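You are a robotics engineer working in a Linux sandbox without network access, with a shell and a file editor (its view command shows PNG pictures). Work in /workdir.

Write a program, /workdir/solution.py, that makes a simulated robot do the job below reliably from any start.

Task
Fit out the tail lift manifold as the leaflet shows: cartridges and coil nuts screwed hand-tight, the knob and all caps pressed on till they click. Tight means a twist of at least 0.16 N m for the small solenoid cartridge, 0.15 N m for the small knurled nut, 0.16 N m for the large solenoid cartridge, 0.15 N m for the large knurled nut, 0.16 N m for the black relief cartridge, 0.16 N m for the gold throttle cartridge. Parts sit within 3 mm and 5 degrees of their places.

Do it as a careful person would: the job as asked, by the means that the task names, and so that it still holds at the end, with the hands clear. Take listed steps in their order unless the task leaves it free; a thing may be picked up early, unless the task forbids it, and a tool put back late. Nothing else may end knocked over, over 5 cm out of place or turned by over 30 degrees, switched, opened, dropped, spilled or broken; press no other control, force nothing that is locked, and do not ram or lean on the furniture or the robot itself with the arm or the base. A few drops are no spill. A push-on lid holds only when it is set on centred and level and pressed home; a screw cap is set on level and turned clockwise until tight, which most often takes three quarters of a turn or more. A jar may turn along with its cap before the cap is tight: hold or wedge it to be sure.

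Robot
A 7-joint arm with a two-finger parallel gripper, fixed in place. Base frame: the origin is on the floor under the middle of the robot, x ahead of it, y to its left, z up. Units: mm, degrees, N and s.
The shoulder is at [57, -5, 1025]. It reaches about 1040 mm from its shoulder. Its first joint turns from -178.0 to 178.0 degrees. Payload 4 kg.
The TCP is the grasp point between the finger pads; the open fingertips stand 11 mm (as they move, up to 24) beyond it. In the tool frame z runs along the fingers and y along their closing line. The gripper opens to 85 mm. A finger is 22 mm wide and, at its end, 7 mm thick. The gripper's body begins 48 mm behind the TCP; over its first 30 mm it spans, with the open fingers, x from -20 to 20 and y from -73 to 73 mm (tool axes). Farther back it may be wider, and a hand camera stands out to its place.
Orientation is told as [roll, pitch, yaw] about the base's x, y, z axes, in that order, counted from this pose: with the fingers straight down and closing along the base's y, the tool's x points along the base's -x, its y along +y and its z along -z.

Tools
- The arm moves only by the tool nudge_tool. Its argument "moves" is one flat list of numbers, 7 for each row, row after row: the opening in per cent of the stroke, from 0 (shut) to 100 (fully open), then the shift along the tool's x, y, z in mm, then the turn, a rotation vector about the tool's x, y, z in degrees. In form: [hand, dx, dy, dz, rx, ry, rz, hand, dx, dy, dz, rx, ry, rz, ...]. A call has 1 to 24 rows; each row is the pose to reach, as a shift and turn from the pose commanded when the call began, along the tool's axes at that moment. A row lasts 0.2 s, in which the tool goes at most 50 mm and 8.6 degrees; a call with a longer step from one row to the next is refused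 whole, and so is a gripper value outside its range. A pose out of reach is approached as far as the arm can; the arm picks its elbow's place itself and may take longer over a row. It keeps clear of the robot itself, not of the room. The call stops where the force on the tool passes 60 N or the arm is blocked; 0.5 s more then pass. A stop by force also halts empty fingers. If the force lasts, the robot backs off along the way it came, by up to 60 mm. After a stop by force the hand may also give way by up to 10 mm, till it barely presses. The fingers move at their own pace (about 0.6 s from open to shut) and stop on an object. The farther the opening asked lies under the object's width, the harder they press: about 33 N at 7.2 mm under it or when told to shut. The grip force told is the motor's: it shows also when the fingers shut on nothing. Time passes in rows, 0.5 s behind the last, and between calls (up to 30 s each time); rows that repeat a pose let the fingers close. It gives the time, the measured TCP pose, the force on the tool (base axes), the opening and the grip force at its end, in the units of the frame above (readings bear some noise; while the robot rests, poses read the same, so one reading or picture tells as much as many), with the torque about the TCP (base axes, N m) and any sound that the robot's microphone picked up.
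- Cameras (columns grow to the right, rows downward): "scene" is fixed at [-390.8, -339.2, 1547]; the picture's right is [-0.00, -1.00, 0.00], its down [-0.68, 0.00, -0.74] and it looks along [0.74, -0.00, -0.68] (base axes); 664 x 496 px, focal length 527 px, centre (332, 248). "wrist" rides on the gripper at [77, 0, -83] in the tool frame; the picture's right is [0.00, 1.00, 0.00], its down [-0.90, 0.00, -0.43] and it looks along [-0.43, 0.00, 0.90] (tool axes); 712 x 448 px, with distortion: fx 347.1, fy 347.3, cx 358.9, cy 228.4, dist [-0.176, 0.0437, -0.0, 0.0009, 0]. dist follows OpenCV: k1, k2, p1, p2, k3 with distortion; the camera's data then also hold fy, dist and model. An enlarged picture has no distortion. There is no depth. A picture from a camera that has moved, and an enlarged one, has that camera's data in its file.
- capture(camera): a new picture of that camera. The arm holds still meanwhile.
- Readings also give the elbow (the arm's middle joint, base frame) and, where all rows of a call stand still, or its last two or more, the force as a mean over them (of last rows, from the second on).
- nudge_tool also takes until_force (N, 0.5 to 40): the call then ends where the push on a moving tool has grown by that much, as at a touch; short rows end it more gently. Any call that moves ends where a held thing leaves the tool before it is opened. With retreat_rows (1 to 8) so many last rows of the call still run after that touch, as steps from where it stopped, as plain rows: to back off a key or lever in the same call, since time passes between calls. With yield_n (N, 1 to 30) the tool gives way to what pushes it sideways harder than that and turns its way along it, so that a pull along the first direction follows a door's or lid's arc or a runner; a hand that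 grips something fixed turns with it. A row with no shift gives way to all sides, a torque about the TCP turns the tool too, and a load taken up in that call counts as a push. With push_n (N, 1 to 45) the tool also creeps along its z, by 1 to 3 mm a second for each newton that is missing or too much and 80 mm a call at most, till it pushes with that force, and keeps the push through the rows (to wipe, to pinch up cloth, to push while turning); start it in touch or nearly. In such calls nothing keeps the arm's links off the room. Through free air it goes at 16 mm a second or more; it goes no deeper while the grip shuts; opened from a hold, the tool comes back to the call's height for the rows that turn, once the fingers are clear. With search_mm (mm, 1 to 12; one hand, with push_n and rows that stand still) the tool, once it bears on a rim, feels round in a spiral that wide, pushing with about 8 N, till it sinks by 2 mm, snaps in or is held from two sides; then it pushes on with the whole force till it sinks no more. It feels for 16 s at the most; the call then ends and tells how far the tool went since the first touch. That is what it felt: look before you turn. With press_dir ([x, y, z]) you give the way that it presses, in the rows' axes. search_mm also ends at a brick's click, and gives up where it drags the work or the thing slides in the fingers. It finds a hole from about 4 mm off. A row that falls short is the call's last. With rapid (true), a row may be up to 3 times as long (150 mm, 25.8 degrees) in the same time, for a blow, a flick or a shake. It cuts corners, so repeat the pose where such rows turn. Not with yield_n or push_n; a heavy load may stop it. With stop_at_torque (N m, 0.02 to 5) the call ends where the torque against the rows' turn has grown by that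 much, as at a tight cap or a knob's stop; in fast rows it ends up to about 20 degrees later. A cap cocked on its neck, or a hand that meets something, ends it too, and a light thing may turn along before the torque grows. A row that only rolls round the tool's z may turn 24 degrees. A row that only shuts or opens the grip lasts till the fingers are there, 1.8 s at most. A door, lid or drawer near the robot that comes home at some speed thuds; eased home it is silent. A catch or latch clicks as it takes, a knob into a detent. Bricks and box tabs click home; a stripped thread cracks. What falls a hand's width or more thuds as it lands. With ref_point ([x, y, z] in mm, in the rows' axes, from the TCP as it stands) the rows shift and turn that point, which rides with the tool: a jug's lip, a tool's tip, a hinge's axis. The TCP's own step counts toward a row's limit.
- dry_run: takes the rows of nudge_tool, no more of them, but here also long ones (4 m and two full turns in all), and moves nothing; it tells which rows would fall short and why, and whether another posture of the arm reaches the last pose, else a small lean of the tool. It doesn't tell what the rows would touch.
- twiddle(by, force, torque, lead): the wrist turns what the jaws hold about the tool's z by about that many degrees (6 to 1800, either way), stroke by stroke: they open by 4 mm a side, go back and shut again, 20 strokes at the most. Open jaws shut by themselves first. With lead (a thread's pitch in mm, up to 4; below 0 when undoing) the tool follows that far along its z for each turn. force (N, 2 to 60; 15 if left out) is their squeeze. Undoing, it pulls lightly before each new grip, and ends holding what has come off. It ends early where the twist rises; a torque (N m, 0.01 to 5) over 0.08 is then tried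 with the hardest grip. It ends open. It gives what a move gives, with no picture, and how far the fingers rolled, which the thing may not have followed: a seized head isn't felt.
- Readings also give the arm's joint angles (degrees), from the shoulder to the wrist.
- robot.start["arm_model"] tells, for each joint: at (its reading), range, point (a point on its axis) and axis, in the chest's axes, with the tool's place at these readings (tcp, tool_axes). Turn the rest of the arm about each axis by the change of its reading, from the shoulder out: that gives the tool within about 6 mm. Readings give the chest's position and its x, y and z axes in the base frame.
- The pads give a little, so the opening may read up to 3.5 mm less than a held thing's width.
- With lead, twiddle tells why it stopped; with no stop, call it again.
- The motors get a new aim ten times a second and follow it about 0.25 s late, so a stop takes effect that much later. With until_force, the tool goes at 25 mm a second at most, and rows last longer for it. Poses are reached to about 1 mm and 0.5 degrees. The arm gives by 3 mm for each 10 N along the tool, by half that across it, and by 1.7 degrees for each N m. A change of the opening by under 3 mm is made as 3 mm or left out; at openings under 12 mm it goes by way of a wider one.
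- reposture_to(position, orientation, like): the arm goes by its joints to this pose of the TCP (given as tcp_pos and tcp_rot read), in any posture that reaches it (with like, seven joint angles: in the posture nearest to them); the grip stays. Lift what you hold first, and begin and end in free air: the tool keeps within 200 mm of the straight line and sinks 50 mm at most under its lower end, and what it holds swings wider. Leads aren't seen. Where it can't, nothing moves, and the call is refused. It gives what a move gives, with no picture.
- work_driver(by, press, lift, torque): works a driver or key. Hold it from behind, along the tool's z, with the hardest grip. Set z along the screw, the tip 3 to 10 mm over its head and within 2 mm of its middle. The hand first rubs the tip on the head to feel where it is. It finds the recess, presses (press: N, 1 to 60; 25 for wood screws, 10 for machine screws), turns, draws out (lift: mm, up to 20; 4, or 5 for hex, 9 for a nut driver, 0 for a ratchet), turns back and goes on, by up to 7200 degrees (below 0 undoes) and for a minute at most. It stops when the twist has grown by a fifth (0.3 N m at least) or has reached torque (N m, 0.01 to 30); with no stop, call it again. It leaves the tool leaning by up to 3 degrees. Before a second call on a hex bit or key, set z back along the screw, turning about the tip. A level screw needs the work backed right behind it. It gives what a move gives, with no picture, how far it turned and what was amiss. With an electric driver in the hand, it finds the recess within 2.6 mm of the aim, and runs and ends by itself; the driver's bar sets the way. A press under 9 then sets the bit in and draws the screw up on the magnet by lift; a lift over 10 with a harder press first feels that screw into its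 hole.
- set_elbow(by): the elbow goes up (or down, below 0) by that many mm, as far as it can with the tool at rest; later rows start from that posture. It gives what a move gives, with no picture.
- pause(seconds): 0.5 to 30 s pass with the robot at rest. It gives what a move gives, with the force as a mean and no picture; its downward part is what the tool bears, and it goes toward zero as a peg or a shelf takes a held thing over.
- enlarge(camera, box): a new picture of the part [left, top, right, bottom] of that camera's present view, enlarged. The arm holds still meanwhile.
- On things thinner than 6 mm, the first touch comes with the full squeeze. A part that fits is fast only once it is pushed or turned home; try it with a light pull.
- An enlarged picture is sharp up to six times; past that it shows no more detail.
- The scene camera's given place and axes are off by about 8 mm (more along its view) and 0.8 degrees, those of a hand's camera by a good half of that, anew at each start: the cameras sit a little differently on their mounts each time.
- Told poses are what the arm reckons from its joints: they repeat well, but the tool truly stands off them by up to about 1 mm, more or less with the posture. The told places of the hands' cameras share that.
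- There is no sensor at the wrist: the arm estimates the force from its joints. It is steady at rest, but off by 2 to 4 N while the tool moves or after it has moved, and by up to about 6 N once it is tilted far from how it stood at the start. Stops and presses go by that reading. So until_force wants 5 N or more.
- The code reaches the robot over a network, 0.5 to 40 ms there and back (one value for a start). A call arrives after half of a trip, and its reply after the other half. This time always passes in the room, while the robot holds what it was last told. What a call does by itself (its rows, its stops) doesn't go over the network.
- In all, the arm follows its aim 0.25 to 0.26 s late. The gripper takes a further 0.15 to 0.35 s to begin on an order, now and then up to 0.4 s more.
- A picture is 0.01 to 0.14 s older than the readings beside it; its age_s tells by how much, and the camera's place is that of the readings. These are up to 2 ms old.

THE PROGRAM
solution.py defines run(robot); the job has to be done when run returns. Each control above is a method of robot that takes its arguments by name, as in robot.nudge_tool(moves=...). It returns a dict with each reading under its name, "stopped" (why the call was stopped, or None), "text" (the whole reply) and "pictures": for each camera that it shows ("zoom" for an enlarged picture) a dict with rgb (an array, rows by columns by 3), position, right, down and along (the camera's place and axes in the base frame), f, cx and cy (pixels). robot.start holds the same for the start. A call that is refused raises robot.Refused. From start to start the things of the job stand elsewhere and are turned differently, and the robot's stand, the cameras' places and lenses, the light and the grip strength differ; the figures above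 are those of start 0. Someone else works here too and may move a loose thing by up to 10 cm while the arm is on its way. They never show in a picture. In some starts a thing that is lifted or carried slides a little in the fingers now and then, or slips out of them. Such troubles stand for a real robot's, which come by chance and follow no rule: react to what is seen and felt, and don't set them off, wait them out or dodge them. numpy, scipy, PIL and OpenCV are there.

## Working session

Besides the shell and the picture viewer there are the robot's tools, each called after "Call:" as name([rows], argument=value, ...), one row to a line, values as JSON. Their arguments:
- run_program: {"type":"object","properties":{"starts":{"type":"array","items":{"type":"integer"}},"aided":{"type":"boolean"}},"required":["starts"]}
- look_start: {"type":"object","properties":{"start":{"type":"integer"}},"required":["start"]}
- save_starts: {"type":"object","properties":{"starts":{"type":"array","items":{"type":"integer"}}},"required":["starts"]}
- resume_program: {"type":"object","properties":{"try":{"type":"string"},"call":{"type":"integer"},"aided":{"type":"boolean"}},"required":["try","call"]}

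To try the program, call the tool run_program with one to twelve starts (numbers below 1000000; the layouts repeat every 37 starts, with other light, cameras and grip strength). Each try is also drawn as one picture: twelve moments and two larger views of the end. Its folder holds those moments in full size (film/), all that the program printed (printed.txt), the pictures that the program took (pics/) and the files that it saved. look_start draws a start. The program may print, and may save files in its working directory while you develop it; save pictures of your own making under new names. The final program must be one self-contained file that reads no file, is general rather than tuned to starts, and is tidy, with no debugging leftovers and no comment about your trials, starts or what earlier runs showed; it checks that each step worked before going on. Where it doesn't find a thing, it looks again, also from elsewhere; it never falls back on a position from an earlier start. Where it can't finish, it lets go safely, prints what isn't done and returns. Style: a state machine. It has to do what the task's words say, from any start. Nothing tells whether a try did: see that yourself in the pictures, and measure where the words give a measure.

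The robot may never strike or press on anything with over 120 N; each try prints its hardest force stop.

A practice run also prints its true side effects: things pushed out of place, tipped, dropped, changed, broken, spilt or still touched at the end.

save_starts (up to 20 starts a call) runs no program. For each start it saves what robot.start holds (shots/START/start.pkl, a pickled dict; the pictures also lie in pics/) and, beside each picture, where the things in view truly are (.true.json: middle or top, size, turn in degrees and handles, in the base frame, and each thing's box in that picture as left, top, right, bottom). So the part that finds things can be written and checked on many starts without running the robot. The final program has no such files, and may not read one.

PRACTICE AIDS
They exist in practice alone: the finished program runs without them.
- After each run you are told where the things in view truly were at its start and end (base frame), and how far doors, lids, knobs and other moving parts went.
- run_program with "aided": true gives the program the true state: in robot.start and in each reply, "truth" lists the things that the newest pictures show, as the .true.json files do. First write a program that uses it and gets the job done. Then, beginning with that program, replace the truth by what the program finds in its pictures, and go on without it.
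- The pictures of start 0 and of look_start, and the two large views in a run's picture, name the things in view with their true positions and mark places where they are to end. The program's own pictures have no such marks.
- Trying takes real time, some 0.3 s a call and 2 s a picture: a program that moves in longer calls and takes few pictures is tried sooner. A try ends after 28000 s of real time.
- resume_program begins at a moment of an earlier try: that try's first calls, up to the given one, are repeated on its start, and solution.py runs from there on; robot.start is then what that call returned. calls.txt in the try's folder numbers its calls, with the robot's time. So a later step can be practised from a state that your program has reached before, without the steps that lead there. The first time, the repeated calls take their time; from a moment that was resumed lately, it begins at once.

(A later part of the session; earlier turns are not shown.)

```bash
cd /workdir && cat src/i_job.py dev/trace.py
```

```text
# ---------------------------------------------------------------- the job

class Job:
    """The state machine: each state does a piece of the work, checks it and names the next state."""

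    def __init__(self, robot):
        self.robot, self.arm = robot, Arm(robot)
        self.mount = inverse(self.arm.tcp) @ View(robot.start['pictures']['wrist']).told
        self.fix, self.gains = np.eye(4), np.ones(3)
        self.manifold = self.bench = None
        self.todo, self.skipped, self.faults = list(STEPS), [], 0
        self.part = self.hold = self.move = None
        self.held, self.aside, self.looks = False, False, 0
        self.last_seen = {}

    def run(self):
        state = self.locate
        while state:
            try:
                state = state()
            except (Fault, self.robot.Refused) as fault:
                print(f'{self.step if self.bench else "setting up"}: {fault}')
                state = self.recover

    @property
    def step(self):
        return self.todo[0]

    @property
    def lying_about(self):
        """The kinds of all the parts that are not on the manifold or in the hand."""
        kinds = [step.kind for step in STEPS if step not in self.bench.fitted]
        if self.held:
            kinds.remove(self.part.kind)
        return kinds

    # ------------------------------------------------------------ seeing and moving

    def space(self, without=None):
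        return Space(self.arm.chain, self.bench.besides(without) if self.bench else [])

    def view(self, picture=None):
        blocker = Thing(fingers(round(self.arm.width)), self.arm.tcp)
        return View(picture or self.arm.picture(), self.fix, self.gains, [blocker])

    def close_up(self, view, thing, margin=8.):
        """An enlarged picture of a thing that the view shows."""
        pixels = view.project(thing.cloud)
        half = (np.ptp(pixels, axis=0) / 2 + margin * view.scale(thing.middle)) / view.size
        half = view.size * np.clip(half.max(), 1 / 12, 1 / 2)
        centre = np.clip((pixels.min(0) + pixels.max(0)) / 2, half, view.size - half)
        return self.view(self.arm.picture(frame=[int(value) for value in (*(centre - half), *(centre + half))]))

    def go(self, goal):
        """Bring the hand, and what it holds, through free air to a pose."""
        space, arm = self.space(), self.arm
        load = carry(inverse(self.hold.tool), self.part.shape.cloud[::3]) if self.held else None
        path = space.route(arm.tcp, arm.joints, goal, max(arm.width, arm.opening), load)
        if path and arm.follow(paced(path, 235, 8.2) + [goal]):
            return
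        self.check_load()
        if path and 'force' in (arm.reply['stopped'] or ''):
            raise Fault('the hand met something on its way')
        high = [space.raised(tool, max(BENCH + 400 - tool[2, 3], 0)) for tool in (arm.tcp, goal)]
        arm.line(high[0])
        joints = arm.chain.posture(high[1])
        path = joints is not None and arm.reposture(high[1], joints) and space.route(
            arm.tcp, arm.joints, goal, max(arm.width, arm.opening), load)
        if not (path and arm.follow(paced(path, 235, 8.2) + [goal])):
            self.check_load()
            raise Fault('the arm finds no way there')

    def check_load(self):
        if self.held and self.arm.width < self.hold.least - 5:
            self.held = False
            self.last_seen[self.part.kind] = self.arm.tcp[:3, 3]
            raise Fault(f'the {self.part.kind.name} has slipped out of the fingers')

    def look_at(self, point, ways, distance, across=None):
        """A picture of a point from the first of these directions that the arm can take, or None."""
        space = self.space()
        for way in ways:
            flat = unit(np.cross(UP, point - self.arm.chain.shoulder)) if across is None else across
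            for turn in (0, 45, -45, 90, -90, 180) if across is None else (0,):
                right = unit(np.cross(np.cross(way, rot('z', turn) @ -flat), way))
                camera = pose(point + distance * way, np.c_[right, np.cross(-way, right), -way])
                tool = camera @ inverse(self.mount)
                if lowest(tool, FULL) > 50 and self.arm.chain.spans(tool, 10) and space.gap(tool, self.arm.opening) > 15 and (
                        self.arm.chain.posture(tool) is not None):
                    self.go(tool)
                    self.arm.rest()
                    return self.view()
        return None

    def overlook(self, point, across=None, distance=400.):
        """A picture of the bench round a point, from as straight above as the arm can."""
        inward = unit((self.arm.chain.shoulder - point) * (1, 1, 0))
        return self.look_at(point, [unit(UP + inward * slope) for slope in np.arange(0, 1.3, .12)], distance, across)

    def overview(self, rows):
        spots = [(x, y, -HEIGHT) for index, y in enumerate(rows) for x in (-420, -220, 0, 200, 380)[::(-1) ** index]]
        views = [self.overlook(carry(self.manifold, spot), -self.manifold[:3, 0]) for spot in spots]
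        return [view for view in views if view]

    def sighted(self, view):
        """The manifold's pose as this picture has it."""
        others = [thing for thing in self.bench.besides(self.bench.block) if thing is not self.bench.plate]
        if self.held:
            others.append(Thing(self.part.shape, self.arm.tcp @ inverse(self.hold.tool)))
        pivot = self.step.seat(self.manifold, 0)
        block, share = fit(self.bench.block, [view], (1, 1, 1, .05, .05, .1), (2.5, 1.5, 1), others, pivot)
        if share < .3:
            raise Fault('the manifold is not to be seen where it stood')
        return block.frame

    # ------------------------------------------------------------ setting up

    def locate(self):
        """Find the manifold and bring the arm into a plain posture over it."""
        arm, pictures = self.arm, [self.robot.start['pictures'][name] for name in ('scene', 'wrist')]
        arm.grip(FULL)
        for azimuth in (0, -50, 50, -100, 100, None):
            guess = next((frame for frame in (find_manifold(View(p)) for p in pictures) if frame is not None), None)
            if guess is not None:
                axes = downward(heading(guess[:3, 1]) + 180, 21)
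                station = pose(carry(guess, (0, 40, 350)) - axes @ self.mount[:3, 3], axes)
                if self.swing_to(station):
                    self.manifold = find_manifold(View(arm.picture()))
                    if self.manifold is not None:
                        return self.survey
            if azimuth is not None:
                self.swing_to(pose(arm.chain.shoulder + rot('z', azimuth) @ (450, 0, 60), downward(azimuth + 180, 21)))
                pictures = [arm.picture('scene'), arm.picture()]
        print('The manifold is not to be found.')
        return self.finish

    def swing_to(self, tool):
        joints = self.arm.chain.posture(tool)
        arrived = joints is not None and self.arm.reposture(tool, joints)
        self.arm.rest()
        return arrived

    def survey(self):
        """Look over the bench, measure the camera's mount on the manifold and find the parts."""
        self.bench, self.fix, self.gains = None, np.eye(4), np.ones(3)
        views = self.overview((30,))
        self.gains = balance(views)
        views = [view.corrected(self.fix, self.gains) for view in views]
        self.bench = self.furnish(views)
        near, yaw = [], heading(self.manifold[:3, 1]) + 180
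        for x, z, rolls in ((90, 70, (-90, 0, 90)), (0, 135, (130, 0, -130)), (-90, 70, (-90, 0, 90))):
            for roll in rolls:
                tool = pose(carry(self.manifold, (x, -10, z)), downward(yaw + roll))
                if self.arm.chain.spans(tool) and self.arm.chain.posture(tool) is not None:
                    self.go(tool)
                    self.arm.rest()
                    near.append(self.view())
        nipples = [Thing(shape, self.manifold) for shape in NIPPLES]
        self.fix, self.manifold, agreement = calibrate(near, self.manifold, nipples, BENCH + HEIGHT)
        if agreement < .5:
            self.bench = None
            raise Fault('the pictures of the manifold do not agree')
        views, near = ([view.corrected(self.fix, self.gains) for view in group] for group in (views, near))
        self.bench = self.furnish(views)
        self.bench.update(views, self.lying_about)
        if len(self.bench.loose) < len(STEPS):
            self.bench.update(near, self.lying_about)
        return self.choose

    def furnish(self, views):
        leaflet = find_leaflet(views, self.manifold)
        if leaflet is None:
            leaflet = find_leaflet(self.overview((160,)), self.manifold)
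        if leaflet is None:
            self.bench = None
            raise Fault('the leaflet, which the arm has to keep clear of, is not to be found')
        return Bench(self.manifold, leaflet, bench_top(views, self.manifold))

    # ------------------------------------------------------------ fetching a part

    def choose(self):
        if not self.todo:
            return self.finish
        if self.step in self.bench.fitted:
            return self.inspect
        parts = [thing for thing in self.bench.loose if thing.kind is self.step.kind]
        if not parts:
            return self.seek
        space = self.space()
        for self.part in sorted(parts, key=lambda thing: np.linalg.norm(thing.middle - self.arm.tcp[:3, 3])):
            self.aside = False
            if self.plan(space):
                return self.approach
        return self.make_room

    def seek(self):
        """Look for the step's part: where it was last seen, then over all the bench, then round the manifold."""
        def found(views):
            views = [view for view in views if view]
            if views:
                self.bench.update(views, self.lying_about, any_way=True)
            return any(thing.kind is self.step.kind for thing in self.bench.loose)

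        self.arm.grip(FULL)
        if self.step.kind in self.last_seen:
            spot = np.r_[self.last_seen[self.step.kind][:2], BENCH]
            if found([self.overlook(spot + shift, distance=330) for shift in circle(70, 0, 2) @ self.manifold[:3, :3].T]):
                return self.choose
        sides = [(x, y, -HEIGHT) for x, y in ((-180, 0), (-90, -90), (90, -90), (180, 0), (90, 90), (-90, 90))]
        if found(self.overview((30,))) or found(self.overview((-120, 200))) or found(
                [self.overlook(carry(self.manifold, spot), distance=260) for spot in sides]):
            return self.choose
        self.faults += 2
        raise Fault('the part is not to be found')

    def seats(self, manifold, height):
        spins = (0,) if self.step.kind.family == 'coil' else range(0, 360, 15)
        return [self.step.seat(manifold, height) @ spun(spin) for spin in spins]

    def destination(self, space, hold):
        """The move that sets the part, so held, on its place or else aside on the bench."""
        if self.aside:
            return space.set_down(hold, self.spare, HOVER)
        return space.set_down(hold, self.seats(self.manifold, self.step.rests), self.step.meets + 12 - self.step.rests)

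    def plan(self, space):
        """Choose how to take the part so that it can also be set down; False where there is no way."""
        after, known = self.space(without=self.part), {}

        def onward(way, hold):
            key = hold if self.part.kind.family == 'coil' or self.aside else way
            if key not in known:
                known[key] = self.destination(after, hold)
            return known[key] and known[key].cost

        self.move = space.pick_up(self.part, self.mount, self.spare if self.aside else self.seats(self.manifold, 0), onward)
        self.last_seen[self.part.kind] = self.part.middle
        return bool(self.move)

    def make_room(self):
        """The part cannot go straight to its place: set it, or else a neighbour of it, aside first."""
        space, wanted, self.aside = self.space(), self.part, True
        for self.part in sorted(self.bench.loose, key=lambda thing: np.linalg.norm(thing.middle - wanted.middle))[:4]:
            if np.linalg.norm(self.part.middle - wanted.middle) < 130:
                for tilt in (0, 90) if self.part.kind.family != 'cartridge' else (90,):
                    self.spare = self.spare_poses(tilt)
                    if self.plan(space):
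                        return self.approach
        self.bench.loose.remove(wanted)
        raise Fault('the hand cannot get at the part')

    def spare_poses(self, tilt):
        """Poses for the part on a free spot of the bench within easy reach."""
        spots = carry(self.manifold, list(product(range(-500, 501, 20), range(-300, 301, 20), (10 - HEIGHT,))))
        outward = spots - self.arm.chain.shoulder
        room = np.minimum(self.space(without=self.part).tree.query(spots)[0], -1.3 * beyond(self.bench.top, spots))
        best = (np.minimum(room, 110) - np.maximum(abs(np.hypot(*outward[:, :2].T) - 540) - 70, 0) / 2
                - np.linalg.norm(spots - self.part.middle, axis=1) / 40 - 200 * (self.bench.level_at(spots) > BENCH)).argmax()
        turns = range(0, 360, 15) if tilt == 0 else heading(outward[best]) + np.arange(90, 271, 30)
        frames = [self.part.kind.resting(*spots[best, :2], BENCH, tilt, turn).frame for turn in turns]
        if tilt == 90 and self.part.kind.family != 'coil':
            frames = [frame @ spun(spin) for frame in frames for spin in range(0, 360, 30)]
        return frames

    def approach(self):
        """Hover over the part and see whether it is still where, and what, it was taken for."""
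        part, arm = self.part, self.arm
        if part.kind.family == 'cap' and not part.sure:
            return self.examine
        arm.opening = min(self.move.opening + 30, FULL)
        self.go(self.move.above(HOVER))
        arm.rest()
        view, before = self.view(), part.frame
        self.bench.update([view], self.lying_about)
        if part not in self.bench.loose:
            self.last_seen[part.kind] = part.middle
            raise Fault(f'the {part.kind.name} is no longer there')
        others = self.bench.besides(part)
        rough = Thing(part.kind.core, part.frame, part.kind)
        part.frame = resolve(rough, [Chart(view, self.bench.top, others)], others)[0].frame
        closer, share = settle(part, [self.close_up(view, part)], others, (2, 1, .7))
        if share < .3:
            self.bench.loose.remove(part)
            raise Fault(f'what lies there does not look like the {part.kind.name}')
        part.frame = closer.frame
        tool, space = part.frame @ self.move.hold.tool, self.space()
        if abs(untwist(inverse(before) @ part.frame)[3:]).max() < 5 and lowest(tool, self.move.hold.width) > FLOOR - .5:
            if space.entry(tool, (self.move.opening,), HOVER):
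                self.move.tool = tool
< truncated lines 292-332 >
...t(f'the {part.kind.name} is not between the fingers')
        self.hold = move.hold
        tool = shifted(move.tool, ((seen.middle - part.middle) * (1, 1, 0)).clip(-2, 2))
        arm.line(tool, 10, hold=1, until_force=7)
        arm.grip(0)
        self.hold = Hold(inverse(shifted(part.frame, tool[:3, 3] - move.tool[:3, 3])) @ arm.tcp, move.hold.least, move.hold.width, 0)
        self.bench.loose.remove(part)
        if not self.hold.least - 4 < arm.width < self.hold.width + 1.5:
            arm.grip(move.opening)
            raise Fault(f'the fingers did not shut on the {part.kind.name}')
        self.held = True
        lifted = arm.line(shifted(arm.tcp, 8 * upward(tool)), 40) and arm.line(move.above(HOVER), 120)
        self.check_load()
        if not lifted:
            raise Fault(f'the {part.kind.name} does not come up')
        return self.carry_over

    def measure_hold(self, view):
        """See how the part now sits in the fingers."""
        tcp, kind = self.arm.tcp, self.part.kind
        guess = Thing(kind.shape, tcp @ inverse(self.hold.tool), kind)
        close, pivot = self.close_up(view, guess, 12), tcp @ pose((0, 0, tip(self.hold.width) - 6))
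        best = (guess, 0)
        for reach, spread in ((1.5, 1), (4, 3), (9, 6)):
            seen, _ = fit(guess, [close], (spread, .7, spread, .3, 1.5 * spread, .3), (reach, reach / 2, 1), (), pivot)
            if kind.family in ('coil', 'cartridge'):
                seen, _ = fit(seen, [close], (.1, .1, .1, 0, 0, 5), (2, 1), (), seen.frame)
            best = max(best, fit(seen, [close], (.7, .5, .7, .3, 1, .3), (.6, .4), (), pivot), key=lambda result: result[1])
            if best[1] > .7:
                break
        if best[1] < .35:
            raise Fault(f'the {kind.name} is not to be seen in the fingers')
        self.hold = Hold(inverse(best[0].frame) @ tcp, self.hold.least, self.hold.width, 0)

    def carry_over(self):
        """Carry the part over its place and line it up there by eye."""
        arm, space = self.arm, self.space()
        self.move = self.destination(space, self.hold)
        if not self.move:
            raise Fault('the part cannot be set down as it is held')
        rise = HOVER / 2 if self.aside else self.step.meets + 14 - self.step.rests
        self.go(shifted(self.move.tool, rise * UP))
        arm.rest()
        self.check_load()
        view, goal = self.view(), self.move.tool @ inverse(self.hold.tool)
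        self.measure_hold(view)
        if self.aside:
            self.goal = goal
            return self.put_aside
        self.here = self.sighted(view)
        self.goal = self.here @ inverse(self.manifold) @ goal
        if space.gap(self.goal @ self.hold.tool, self.hold.width) < .3:
            raise Fault('the part has slid too far in the fingers')
        return self.set_on

    def put_aside(self):
        arm, tool = self.arm, self.goal @ self.hold.tool
        arm.line(shifted(tool, 12 * UP), 60)
        arm.line(shifted(tool, -1.5 * UP), 8, until_force=6)
        self.check_load()
        self.part.frame = arm.tcp @ inverse(self.hold.tool)
        self.let_go(self.move.opening, HOVER)
        self.bench.loose.append(self.part)
        self.faults += .5
        return self.choose

    def let_go(self, opening, rise):
        self.arm.grip(opening)
        self.held = False
        self.arm.line(shifted(self.arm.tcp, 15 * upward(self.arm.tcp)), 50)
        self.arm.line(shifted(self.arm.tcp, (rise - 15) * upward(self.arm.tcp)), 150)

    # ------------------------------------------------------------ fitting it

    def height(self):
        """How high over the block the lower end of the held part is."""
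        return (inverse(self.here) @ self.arm.tcp @ inverse(self.hold.tool))[2, 3]

    def set_on(self):
        """Lower the part on to its place; where it lands on a rim, feel for the way in."""
        arm, step = self.arm, self.step
        is_cap = step.kind.family == 'cap'

        def tool_at(height):
            return shifted(self.goal @ self.hold.tool, (height - step.rests) * UP)

        arm.heard = ''
        arm.line(tool_at(step.meets + 4), 50, hold=1)
        arm.trim(tool_at(step.meets + 4))
        arm.line(tool_at(step.rests - 2.5), 10, until_force=7)
        self.check_load()
        if self.height() > step.rests + (7 if is_cap else 2):
            arm.feel(3, 10)
            self.check_load()
        if self.height() > max(step.meets - 6, step.rests + 2):
            arm.line(tool_at(step.meets + 14), 50)
            self.faults += 1
            if self.faults < 4:
                return self.carry_over
            raise Fault('the part does not go on')
        if is_cap and not arm.heard:
            arm.line(tool_at(step.rests - 6), 6, until_force=16)
        height = max(self.height(), step.rests)
        self.bench.fitted[step] = Thing(step.kind.shape, shifted(self.goal, (height - step.rests) * UP), step.kind)
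        self.let_go(self.move.opening, step.kind.length + height - arm.tcp[2, 3] + self.here[2, 3] + 45)
        return self.screw if step.twist else self.press if is_cap and not arm.heard else self.inspect

    def press(self):
        """Press the part home with the shut fingertips."""
        arm, step, part = self.arm, self.step, self.bench.fitted[self.step]
        top = Hold(pose((0, 0, step.kind.length + tip(0)), downward(0)), 0, 0, 0)
        move = self.space(without=part).set_down(top, self.seats(self.manifold, step.home), 40)
        if not move:
            raise Fault('the hand cannot get at the part to press it')
        self.go(shifted(move.tool, (part.frame[2, 3] - self.manifold[2, 3] - step.home + 30) * UP))
        arm.grip(0)
        arm.line(shifted(arm.tcp, -25 * UP), 60)
        arm.line(shifted(move.tool, -14 * UP), 6, until_force=34)
        arm.line(shifted(arm.tcp, 40 * UP), 100)
        return self.inspect

    def screw(self):
        """Run the part down with long strokes, then tighten it with slow ones and the best grip that there is."""
        step, part = self.step, self.bench.fitted[self.step]
        bands = step.kind.bands[2:] or step.kind.bands
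        self.turn(part, bands[-1] if step.kind.length > 100 else bands[0], .1, 300, 24)
        self.turn(part, bands[0], step.twist, 80, 3)
        return self.inspect

    def turn(self, part, band, torque, longest, pace):
        """Turn the part clockwise by that band, stroke by stroke, till it takes the torque."""
        arm, step, space = self.arm, self.step, self.space(without=part)
        low, high, least, sided = band
        width, seat = least * (1.155 if sided else 1), step.seat(self.manifold, step.home)
        opening, reach = width + 9, min(high - low - 3, 24)
        for lean, sink in ((0, 0), (25, 4), (-25, 4), (32, 5), (-32, 5)):
            hold = Hold(pose((0, 0, high - reach + sink), downward(0, lean)) @ pose((0, 0, -tip(width))), least, width, 0)
            first, last = space.arc(seat, hold, opening, longest) if hand_gap(hold.tool, width + 4, part.shape.cloud) > .5 else (0, 0)
            if last - first >= 40:
                break
        else:
            raise Fault('the hand has no room to turn the part')

        def tool_at(spin, rise=0.):
            return shifted(seat @ spun(spin) @ hold.tool, (height - step.home + rise) * UP)

        height, stroke = (inverse(self.manifold) @ part.frame)[2, 3], last - first
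        arm.opening = opening + 20
        self.go(tool_at(last, step.kind.length - high + reach + 12))
        arm.rest()
        seat = step.seat(self.sighted(self.view()), step.home)
        arm.grip(opening)
        if not (arm.line(tool_at(last, reach + 4), 60) and arm.line(tool_at(last), 20, until_force=8)):
            raise Fault('the fingers met something on the way down')
        turned, allowed = 0, (height - step.home + 3) / LEAD * 360
        while turned < allowed:
            arm.trim(tool_at(last), .35)
            arm.grip(0)
            if not least - 4 < arm.width < width + 1.5:
                arm.grip(opening)
                raise Fault('the fingers did not shut on the part')
            start = arm.tcp
            whole = arm.wind(seat, -stroke, pace, -LEAD * stroke / 360, stop_at_torque=torque)
            angle = stroke if whole else -heading((arm.tcp[:3, :3] @ start[:3, :3].T)[:, 0]) % 360
            twist_taken = arm.reply['wrist_torque'][2]
            arm.grip(opening)
            turned, height = turned + angle, max(height - LEAD * angle / 360, step.home)
            if not whole and 'torque' in (arm.reply_before['stopped'] or ''):
                break
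            arm.wind(seat, angle, 24, 0)
        part.frame = step.seat(self.manifold, height)
        self.let_go(opening, step.kind.length - high + reach + 14)
        if turned >= allowed:
            raise Fault('the part turns without getting tight')

    def inspect(self):
        """See that the part sits home."""
        step, part = self.step, self.bench.fitted[self.step]
        self.arm.grip(FULL if self.space().gap(self.arm.tcp, FULL) > 5 else self.arm.opening)
        view = self.view()
        here, others = self.sighted(view), self.bench.besides(part)
        axes = self.manifold[:3, :3].T @ part.frame[:3, :3]
        guesses = [Thing(part.shape, step.seat(here, step.home + lift) @ pose(axes=axes), part.kind) for lift in (0, 3, 6, 10)]
        close = self.close_up(view, guesses[1])
        seen, share = max((fit(guess, [close], (.3, .3, 1.5, .5, .5, 4), (2, 1, .6), others, guess.frame) for guess in guesses),
                          key=lambda result: result[1])
        offset = untwist(inverse(step.seat(here, step.home)) @ seen.frame)
        print('inspect', step, offset, share)
        part.frame = self.manifold @ inverse(here) @ seen.frame
        self.todo.pop(0)
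        self.faults = self.looks = 0
        return self.choose

    # ------------------------------------------------------------ trouble, and the end

    def recover(self):
        self.faults += 1
        if self.held:
            print('still held'); return self.finish
        self.arm.line(self.space().raised(self.arm.tcp, max(60 - lowest(self.arm.tcp, self.arm.width), 0) + 10), 80)
        if self.faults > 4:
            if not self.bench:
                return self.finish
            self.skipped += [step for step in self.todo if step.place == self.step.place]
            self.todo = [step for step in self.todo if step not in self.skipped]
            self.faults = 0
        self.looks = 0
        return self.choose if self.bench else self.locate

    def finish(self):
        self.arm.line(self.space().raised(self.arm.tcp, 100), 120)
        for step in self.skipped + self.todo:
            print(f'Not done: {step}')


def run(robot):
    Job(robot).run()


import pickle, sys, time, traceback, os
np.set_printoptions(precision=2, suppress=True, linewidth=220)
LOG, JOB, T0 = [], [], time.time()
def _pic(self, camera='wrist', frame=None):
    reply = self.robot.capture(camera=camera) if frame is None else self.robot.enlarge(camera=camera, box=frame)
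    P = next(iter(reply['pictures'].values())); J = JOB[0]
    LOG.append(dict(tag=J.statename, step=STEPS.index(J.step) if J.todo else -1, pic={k: v for k, v in P.items() if k != 'rgb'}, png=cv2.imencode('.png', np.ascontiguousarray(P['rgb']))[1], zoom=frame,
                    tcp=self.tcp, width=self.width, joints=self.joints, truth=reply.get('truth'), t=self.reply['time_s'], fix=J.fix, gains=J.gains, M=J.manifold,
                    part=J.part and (J.part.kind.name, J.part.frame), hold=J.hold and J.hold.tool, held=J.held,
                    loose=J.bench and [(t.kind.name, t.frame) for t in J.bench.loose], fitted=J.bench and [(STEPS.index(s), t.frame) for s, t in J.bench.fitted.items()], leaflet=J.bench and J.bench.furniture[-1].frame, top=J.bench and J.bench.top))
    print(f'    pic {len(LOG) - 1}')
    return P
Arm.picture = _pic
_call = Arm.call; NC = [0]
def _c(self, control, **a):
    _call(self, control, **a); r = self.reply; J = JOB[0]; NC[0] += 1
    p = untwist(inverse(J.manifold) @ self.tcp)[:3] if J.manifold is not None else self.tcp[:3, 3]
    ex = {k: v for k, v in a.items() if k not in ('moves', 'position', 'orientation', 'like', 'seconds', 'press_dir')}
    heard = [l for l in r['text'].split('\n') if l.startswith('heard')]
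    print(f"    c{NC[0] + len(LOG)} {r['time_s']:.0f}s {control[:5]} n{len(a.get('moves', [])) // 7} {ex or ''} p{p} w{r['width']} F{np.array(r['contact_force'])} T{r['wrist_torque'][2]} j{self.joints.round().astype(int)} {(r['stopped'] or '')[:90]} {heard or ''}" + (' ' + r['text'][:300].replace('\n', ' ') if 'search_mm' in a else ''))
Arm.call = _c
_fit = fit
def fit(thing, views, spreads, reaches, others=(), pivot=None):
    out = _fit(thing, views, spreads, reaches, others, pivot); name = sys._getframe(1).f_code.co_name; up = sys._getframe(2).f_code.co_name
    if name in ('measure_hold', 'sighted') or name == 'settle' and up in ('approach', 'take', 'examine'):
        pv = pose(thing.middle) if pivot is None else pivot
        print(f'    fit {name}/{up} {untwist(inverse(pv) @ out[0].frame @ inverse(thing.frame) @ pv)} share {out[1]:.2f}')
    return out
_hollow = hollow
def hollow(*a):
    h = _hollow(*a); print('    hollow', h); return h
def _wrap(name):
    f = getattr(Job, name)
    def g(self):
        self.statename = name; print(f"{name.upper()} {self.step if self.todo else ''} t={self.arm.reply['time_s']:.0f} real={time.time() - T0:.0f} cpu={time.process_time():.0f}")
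        r = f(self)
        if name in ('choose', 'make_room') and r == self.approach:
            m = self.move; h = m.hold.tool; print(f'  plan {self.part.kind.name} at {untwist(inverse(self.manifold) @ pose(self.part.middle))[:3]} tilt {tilt_of(self.part.frame):.0f} tooltilt {180 - tilt_of(m.tool):.0f} phi {180 - tilt_of(h):.0f} tip {carry(h, (0, 0, tip(m.hold.width)))} w {m.hold.width:.0f} open {m.opening:.0f} cost {m.cost:.1f} aside {self.aside}')
        if name == 'survey': print('  fix', untwist(self.fix), 'M', untwist(self.manifold), 'found', len(self.bench.loose), [(t.kind.name, round(float(t.share), 2)) for t in self.bench.loose if t.share < .6])
        return r
    g.__name__ = name; setattr(Job, name, g)
for _n in 'locate survey choose seek make_room approach examine take carry_over put_aside set_on press screw tighten inspect recover finish review shove nudge_down straighten'.split():
    if hasattr(Job, _n): _wrap(_n)
ONLY = None
def run(robot):
    out = sys.stdout; sys.stdout = open('out.txt', 'w', buffering=1)
    J = Job(robot); JOB.append(J); J.statename = ''
    if ONLY is not None: J.todo = [STEPS[i] for i in ONLY]
    try: J.run()
    except Exception: traceback.print_exc(file=sys.stdout); print('CRASH', file=out)
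    finally: pickle.dump(LOG, open('log.pkl', 'wb')); print('left', [str(s) for s in J.skipped + J.todo], f"t={J.arm.reply['time_s']:.0f} real={time.time() - T0:.0f}", file=out)
```

```bash
cd /workdir && sed -n 286,336p src/i_job.py; cat src/c_view.py src/e_bench.py
```

```text
            raise Fault(f'what lies there does not look like the {part.kind.name}')
        part.frame = closer.frame
        tool, space = part.frame @ self.move.hold.tool, self.space()
        if abs(untwist(inverse(before) @ part.frame)[3:]).max() < 5 and lowest(tool, self.move.hold.width) > FLOOR - .5:
            if space.entry(tool, (self.move.opening,), HOVER):
                self.move.tool = tool
                return self.take
        self.looks += 1
        if self.looks > 3:
            raise Fault(f'the pose of the {part.kind.name} stays unclear')
        return self.approach if self.plan(space) else self.choose

    def examine(self):
        """See which end of a cap is the open one."""
        part = self.part
        others, axis = self.bench.besides(part), part.frame[:3, 2]
        if 45 < tilt_of(part.frame) < 135:
            ways = [unit(UP + slope * side * rot('z', turn) @ axis)
                    for slope in (.8, .55) for turn in (0, 25, -25) for side in (1, -1)]
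        else:
            ways = [unit(UP + point) for radius in (.01, .3, .6) for point in circle(radius, 0, 6)]
        rims = carry(part.frame, np.r_[circle(part.kind.girth, 0), circle(part.kind.girth, part.kind.length)])
        ways.sort(key=lambda way: np.any([t.shape.hides(t.frame, part.middle + 200 * way, rims) for t in others], 0).sum() // 4)
        view = self.look_at(part.middle, ways, 200)
        if view:
            self.bench.update([view], self.lying_about)
        if not view or part not in self.bench.loose:
            raise Fault(f'the {part.kind.name} is not to be seen')
        view = self.close_up(view, part)
        part.frame = settle(part, [view], others, (2, 1))[0].frame
        if (hollow(view, part, others) > .5) != (carry(inverse(part.frame), view.eye)[2] < 0):
            part.frame = flipped(part).frame
        part.sure = True
        return self.choose

    def take(self):
        """Go down round the part, shut the fingers on it and lift it."""
        part, arm, move = self.part, self.arm, self.move
        arm.grip(move.opening)
        if not (arm.line(move.above(HOVER - 1), 100) and arm.line(move.above(36), 100)
                and arm.line(move.above(3), 25, until_force=8)):
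            self.bench.loose.remove(part)
            raise Fault('the fingers met something on the way down')
        seen, share = settle(part, [self.view()], self.bench.besides(part), (2, 1))
        if share < .3:
            self.bench.loose.remove(part)
            raise Fault(f'the {part.kind.name} is not between the fingers')
        self.hold = move.hold
        tool = shifted(move.tool, ((seen.middle - part.middle) * (1, 1, 0)).clip(-2, 2))
        arm.line(tool, 10, hold=1, until_force=7)
        arm.grip(0)
# ---------------------------------------------------------------- pictures

class View:
    """One picture with its camera; fix is the camera's true pose in the frame of its told pose."""

    def __init__(self, picture, fix=np.eye(4), gains=np.ones(3), blockers=()):
        self.rgb = np.asarray(picture['rgb'], np.float32) * np.float32(gains)
        self.picture, self.blockers = picture, list(blockers)
        self.size = np.array(self.rgb.shape[1::-1])
        axes = np.array([picture['right'], picture['down'], picture['along']], float).T
        self.told = pose(picture['position'], Rotation.from_matrix(axes).as_matrix())
        self.frame = self.told @ fix
        self.focal = np.array([picture['f'], picture.get('fy', picture['f'])], float)
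        self.centre = np.array([picture['cx'], picture['cy']], float)
        self.dist = np.array(picture.get('dist', np.zeros(5)), float)

    @property
    def eye(self):
        return self.frame[:3, 3]

    def corrected(self, fix, gains):
        return View(self.picture, fix, gains, self.blockers)

    def project(self, points, frame=None):
        local = carry(inverse(self.frame if frame is None else frame), points)
        flat = np.clip(local[..., :2] / np.maximum(local[..., 2:], 1.), -1.9, 1.9)
        if self.dist.any():
            k1, k2, p1, p2, _ = self.dist
            x, y, r2 = flat[..., 0], flat[..., 1], (flat ** 2).sum(-1)
            gain = 1 + k1 * r2 + k2 * r2 * r2
            flat = np.stack([x * gain + 2 * p1 * x * y + p2 * (r2 + 2 * x * x),
                             y * gain + 2 * p2 * x * y + p1 * (r2 + 2 * y * y)], -1)
        return flat * self.focal + self.centre

    def rays(self, pixels):
        flat = (np.atleast_2d(pixels) - self.centre) / self.focal
        if self.dist.any():
            flat = cv2.undistortPointsIter(flat[:, None], np.eye(3), self.dist, None, None, (3, 30, 1e-8))[:, 0]
        return np.c_[flat, np.ones(len(flat))] @ self.frame[:3, :3].T

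    def on_level(self, pixels, z):
        rays = self.rays(pixels)
        return self.eye + rays * (z - self.eye[2]) / np.minimum(rays[:, 2:], -1e-3)

    def scale(self, point):
        """Pixels for each mm at that point."""
        return self.focal[0] / max((point - self.eye) @ self.frame[:3, 2], 1.)

    def contains(self, pixels, border=1.):
        return ((pixels >= border) & (pixels <= self.size - 1 - border)).all(-1)

    def shows(self, points, others=()):
        """Which points lie in the picture with nothing known in front of them."""
        seen = self.contains(self.project(points), 3)
        for thing in (*self.blockers, *others):
            if seen.any():
                seen[seen] = ~thing.shape.hides(thing.frame, self.eye, points[seen])
        return seen

    def plan(self, frame, xs, ys):
        """The picture laid on the x-y plane of a frame, and the mask of what it covers."""
        x, y = np.meshgrid(xs, ys)
        pixels = self.project(carry(frame, np.stack([x, y, 0 * x], -1)))
        return sample(self.rgb, pixels), self.contains(pixels)


def sample(image, pixels):
    pixels = np.asarray(pixels, np.float32)
    return cv2.remap(image, pixels[..., 0], pixels[..., 1], cv2.INTER_LINEAR, borderMode=cv2.BORDER_REPLICATE)


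def greenness(rgb):
    return np.log((rgb[..., 1] + 12) / np.sqrt((rgb[..., 0] + 12) * (rgb[..., 2] + 12)))




class Edges:
    """The edges that a picture shows within reach of a thing's outline."""

    def __init__(self, view, thing, reach, others=()):
        self.view, self.scale = view, view.scale(thing.middle)
        spacing = max(thing.shape.radius / 28, 2 / self.scale)
        points, ways = thing.shape.outline(carry(inverse(thing.frame), view.eye), spacing)
        pixels = view.project(carry(thing.frame, points))
        along = view.project(carry(thing.frame, points + .1 * ways)) - pixels
        seen = view.shows(carry(thing.frame, points), others) & (np.linalg.norm(along, axis=1) > .02 * self.scale)
        self.count = int(seen.sum())
        self.rims = max((np.hypot(*points[seen, :2].T) < np.hypot(*points[:, :2].T).max() - 2).sum(), 10)
        points, pixels, along = points[seen], pixels[seen], unit(along[seen])
        across = along[:, ::-1] * (1, -1)
        blur = max(.7, .12 * self.scale)
        limit, step = max(reach * self.scale, 1.5), blur / 2
        offsets = np.arange(-limit - 3 * blur, limit + 3 * blur, step)
        found, strong = np.zeros(len(points)), np.zeros(len(points), bool)
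        if len(points):
            lines = pixels[:, None] + offsets[:, None] * across[:, None]
            colours = np.mean([sample(view.rgb, lines + side * blur * along[:, None]) for side in (-1.3, 0, 1.3)], 0)
            slope = gaussian_filter1d(colours, 2, axis=1, order=1) * 5
            light = slope.mean(2, keepdims=True)
            force = np.sqrt(light[..., 0] ** 2 + 4 * ((slope - light) ** 2).sum(2)) / (colours.mean((1, 2))[:, None] + 40)
            peaks = (force >= np.roll(force, 1, 1)) & (force > np.roll(force, -1, 1)) & (abs(offsets) < limit)
            best = (peaks * np.minimum(force, .3 + .3 * force) * np.exp(-.7 * (offsets / limit) ** 2)).argmax(1)
            before, peak, after = (force[np.arange(len(best)), best + side] for side in (-1, 0, 1))
            found = offsets[best] + step * (after - before) / np.maximum(4 * peak - 2 * before - 2 * after, 1e-6)
            strong = (best > 0) & (peak > .06)
        self.points, self.across = points[strong], across[strong]
        self.pixels = (pixels + found[:, None] * across)[strong]

    def errors(self, frame, camera=None):
        """How far, in mm, each edge lies off the outline of the thing in that pose."""
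        return ((self.view.project(carry(frame, self.points), camera) - self.pixels) * self.across).sum(1) / self.scale


def descend(errors, spreads, noise, start=None, steps=4):
    """The values, each expected within its spread of zero, that make most of the errors small."""
    spreads = np.array(spreads, float)
    free = np.flatnonzero(spreads)
    values = np.zeros(len(spreads)) if start is None else start.copy()
    for _ in range(steps):
        error = errors(values)
        slope = np.array([errors(values + .01 * np.eye(len(values))[index]) - error for index in free]).T / .01
        scale = max(noise, 1.2 * np.median(abs(error))) if len(error) else noise
        weighted = slope.T / (scale ** 2 + error ** 2) / 4
        values[free] -= np.linalg.solve(weighted @ slope + np.diag(spreads[free] ** -2.),
                                        weighted @ error + values[free] / spreads[free] ** 2)
    return values


def fit(thing, views, spreads, reaches, others=(), pivot=None):
    """Lay a thing's outline on the pictures' edges; it shifts and turns in the pivot's axes, as far as the spreads let it.

    Gives the fitted thing and the share of its visible outline that the pictures bear out."""
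    pivot = pose(thing.middle) if pivot is None else pivot
    within, values = inverse(pivot) @ thing.frame, np.zeros(6)
    for reach in reaches:
        found = [Edges(view, Thing(thing.shape, pivot @ twist(values) @ within), reach, others) for view in views]
        values = descend(lambda six: np.concatenate([edges.errors(pivot @ twist(six) @ within) for edges in found]),
                         spreads, .15, values)
    frame = pivot @ twist(values) @ within
    close = sum((abs(edges.errors(frame)) < max(.5, .9 / edges.scale)).sum() for edges in found)
    return Thing(thing.shape, frame, thing.kind), close / max(sum(edges.count for edges in found), 20)

# ---------------------------------------------------------------- what stands on the bench

BENCH = 740.
HEIGHT = 68.
BORES = {'SV1': (-105, 25.5, 10.), 'SV2': (-35, 25.5, 13.7), 'RV': (35, 25.5, 11.6), 'FC': (105, 25.5, 8.5)}
PORTS = {name: (40 * index - 120, -34.3, radius) for index, (name, radius) in enumerate(
    {'P': 9.5, 'A1': 7.5, 'B1': 7.5, 'M': 5.7, 'A2': 7.5, 'B2': 7.5, 'T': 11.}.items())}
BLOCK = Shape([box((-145, 145), (-60, 60), (8 - HEIGHT, 0), 'steel')], [(x, y, 0, r, 1) for x, y, r in BORES.values()], 5.)
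PLATE = Shape([box((-171, 171), (-63, 63), (-HEIGHT, 8 - HEIGHT), 'metal'),
               box((-168, -145), (-16, 16), (8 - HEIGHT, -38), 'metal'),
               box((145, 168), (-16, 16), (8 - HEIGHT, -38), 'metal')], spacing=5.)
NIPPLES = [Shape([rod(r + 4.7, 0, 7.5, 'metal', (0, 1), (x, y)), rod(r, 7.5, 22.3, 'metal', (0, 3), (x, y))])
           for x, y, r in PORTS.values()]
RACK_PLACE = pose((-310, 10.5, 29 - HEIGHT))
RACK = Shape([box((-120, 120), (-21.5, 21.5), (-29, 0), 'metal')],
             [(x, 0, 0, r, 1) for x, (_, _, r) in zip((-90, -30, 30, 90), BORES.values())], 5.)
LEAFLET = Shape([box((-212.5, 212.5), (0, 3), (0, 304), 'print')], spacing=10.)
LEAFLET_STAND = Shape([box((-212.5, 212.5), (0, 150), (0, 4), 'print')], spacing=10.)
LEAFLET_LEAN = pose(axes=rot('x', -28.3))


def find_manifold(view, step=4.):
    """The likeliest pose of the manifold in a picture, or None: dark bores and ports on plain metal amid green."""
    xs = ys = np.arange(-1100, 1100, step)
    rgb, covered = view.plan(pose((0, 0, BENCH + HEIGHT)), xs, ys)
    light = cv2.GaussianBlur(np.log(rgb.mean(2) + 20), (0, 0), 1.)
    closed = cv2.morphologyEx(light, cv2.MORPH_CLOSE, cv2.getStructuringElement(cv2.MORPH_ELLIPSE, (11, 11)))
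    spots = np.clip((closed - light) / .4, 0, 1) * covered
    green = np.clip(greenness(rgb) / .2, 0, 1) * covered
    plain = (1 - spots) * (1 - green) * covered * (rgb.mean(2) > 70)
    rows, columns = np.nonzero((cv2.blur(plain, (15, 15)) > .4) & (np.hypot(*np.meshgrid(xs, ys)) < 880))
    if not len(rows):
        return None

    def mean(image, points, yaw):
        x, y = np.rint(np.array(points)[:, :2] @ rot('z', yaw)[:2, :2].T / step).astype(int).T
        return image[rows[:, None] + y, columns[:, None] + x].mean(1)

    found = []
    for yaw in range(0, 360, 3):
        score = (mean(spots, list(BORES.values()), yaw) * (.3 + mean(spots, list(PORTS.values()), yaw))
                 * mean(plain, list(product((-134, -70, 0, 70, 134), (12, 32, 50))), yaw) ** 2
                 * (.3 + mean(green, list(product((-120, -40, 40, 120), (-85, 78))), yaw)))
        found.append((score.max(), xs[columns[score.argmax()]], ys[rows[score.argmax()]], yaw))
    score, x, y, yaw = max(found)
    return pose((x, y, BENCH + HEIGHT), rot('z', yaw)) if score > .3 else None


def calibrate(views, frame, others, height):
    """The wrist camera's true pose on its mount and the manifold's pose, from pictures taken all round it.

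    Also gives the share of the edges that agree with both."""
    frame = pose((*frame[:2, 3], height), frame[:3, :3])
    spreads = np.r_[[5.] * 3, [.7] * 3, 20, 20, .1, 0, 0, 5, [.3] * 3 * len(views)]
    blocks = [max((fit(Thing(BLOCK, frame), [view], (12, 12, 5, .5, .5, 2), (reach, reach / 2, 4, 2, 1), others)
                   for reach in (8, 18)), key=lambda result: result[1])[0] for view in views]

    def poses(values, index):
        slack = values[12 + 3 * index:15 + 3 * index]
        return frame @ twist(values[6:12]), shifted(views[index].told, slack) @ twist(values)

    values = np.zeros(len(spreads))
    for _ in range(2):
        found = [Edges(view, block, 1, others) for view, block in zip(views, blocks)]
        values = descend(lambda trial: np.concatenate([e.errors(*poses(trial, i)) for i, e in enumerate(found)]),
                         spreads, .15, values, 6)
        blocks = [Thing(BLOCK, view.frame @ inverse(poses(values, index)[1]) @ poses(values, index)[0])
                  for index, view in enumerate(views)]
    error = np.concatenate([abs(edges.errors(*poses(values, i))) for i, edges in enumerate(found)])
    return twist(values), poses(values, 0)[0], (error < .4).sum() / max(sum(edges.count for edges in found), 100)


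def find_leaflet(views, manifold):
    """The pose of the leaflet's foot line behind the manifold, or None: pale paper above it, green bench below."""
    step, level = 3., manifold @ pose((0, 0, -HEIGHT))
    xs, ys = np.arange(-620, 620, step), np.arange(-120, 560, step)
    plans = [view.plan(level, xs, ys) for view in views]
    count = sum(covered for _, covered in plans) + 1e-6
    green = sum(covered * (greenness(rgb) > .08) for rgb, covered in plans) / count
    paper = sum(covered * (greenness(rgb) < .08) * (rgb.mean(2) > 110) for rgb, covered in plans) / count
    columns, rows = np.meshgrid(np.flatnonzero(abs(xs) < 300), np.flatnonzero((ys > 80) & (ys < 350)))

    def mean(image, points, yaw):
        x, y = np.rint(np.array(points) @ rot('z', yaw)[:2, :2].T / step).astype(int).T
        return image[rows.reshape(-1, 1) + y, columns.reshape(-1, 1) + x].mean(1)

    found, line = [], np.linspace(-205, 205, 11)
    for yaw in np.arange(-36, 37, 1.5):
        score = (mean(paper, list(product(line, (4,))), yaw) * mean(green, list(product(line, (-5,))), yaw)
                 * (1 + mean(green, [(-224, 4), (224, 4)], yaw)))
        found.append((score.max(), xs[columns.flat[score.argmax()]], ys[rows.flat[score.argmax()]], yaw))
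    score, x, y, yaw = max(found)
    if score < .4:
        return None
    foot = level @ pose((x, y, 0), rot('z', yaw))
    sheet, _ = fit(Thing(LEAFLET, foot @ LEAFLET_LEAN), views, (12, 4, 0, 0, 0, 2), (14, 7, 3), [Thing(BLOCK, manifold)], foot)
    return sheet.frame @ inverse(LEAFLET_LEAN)
```

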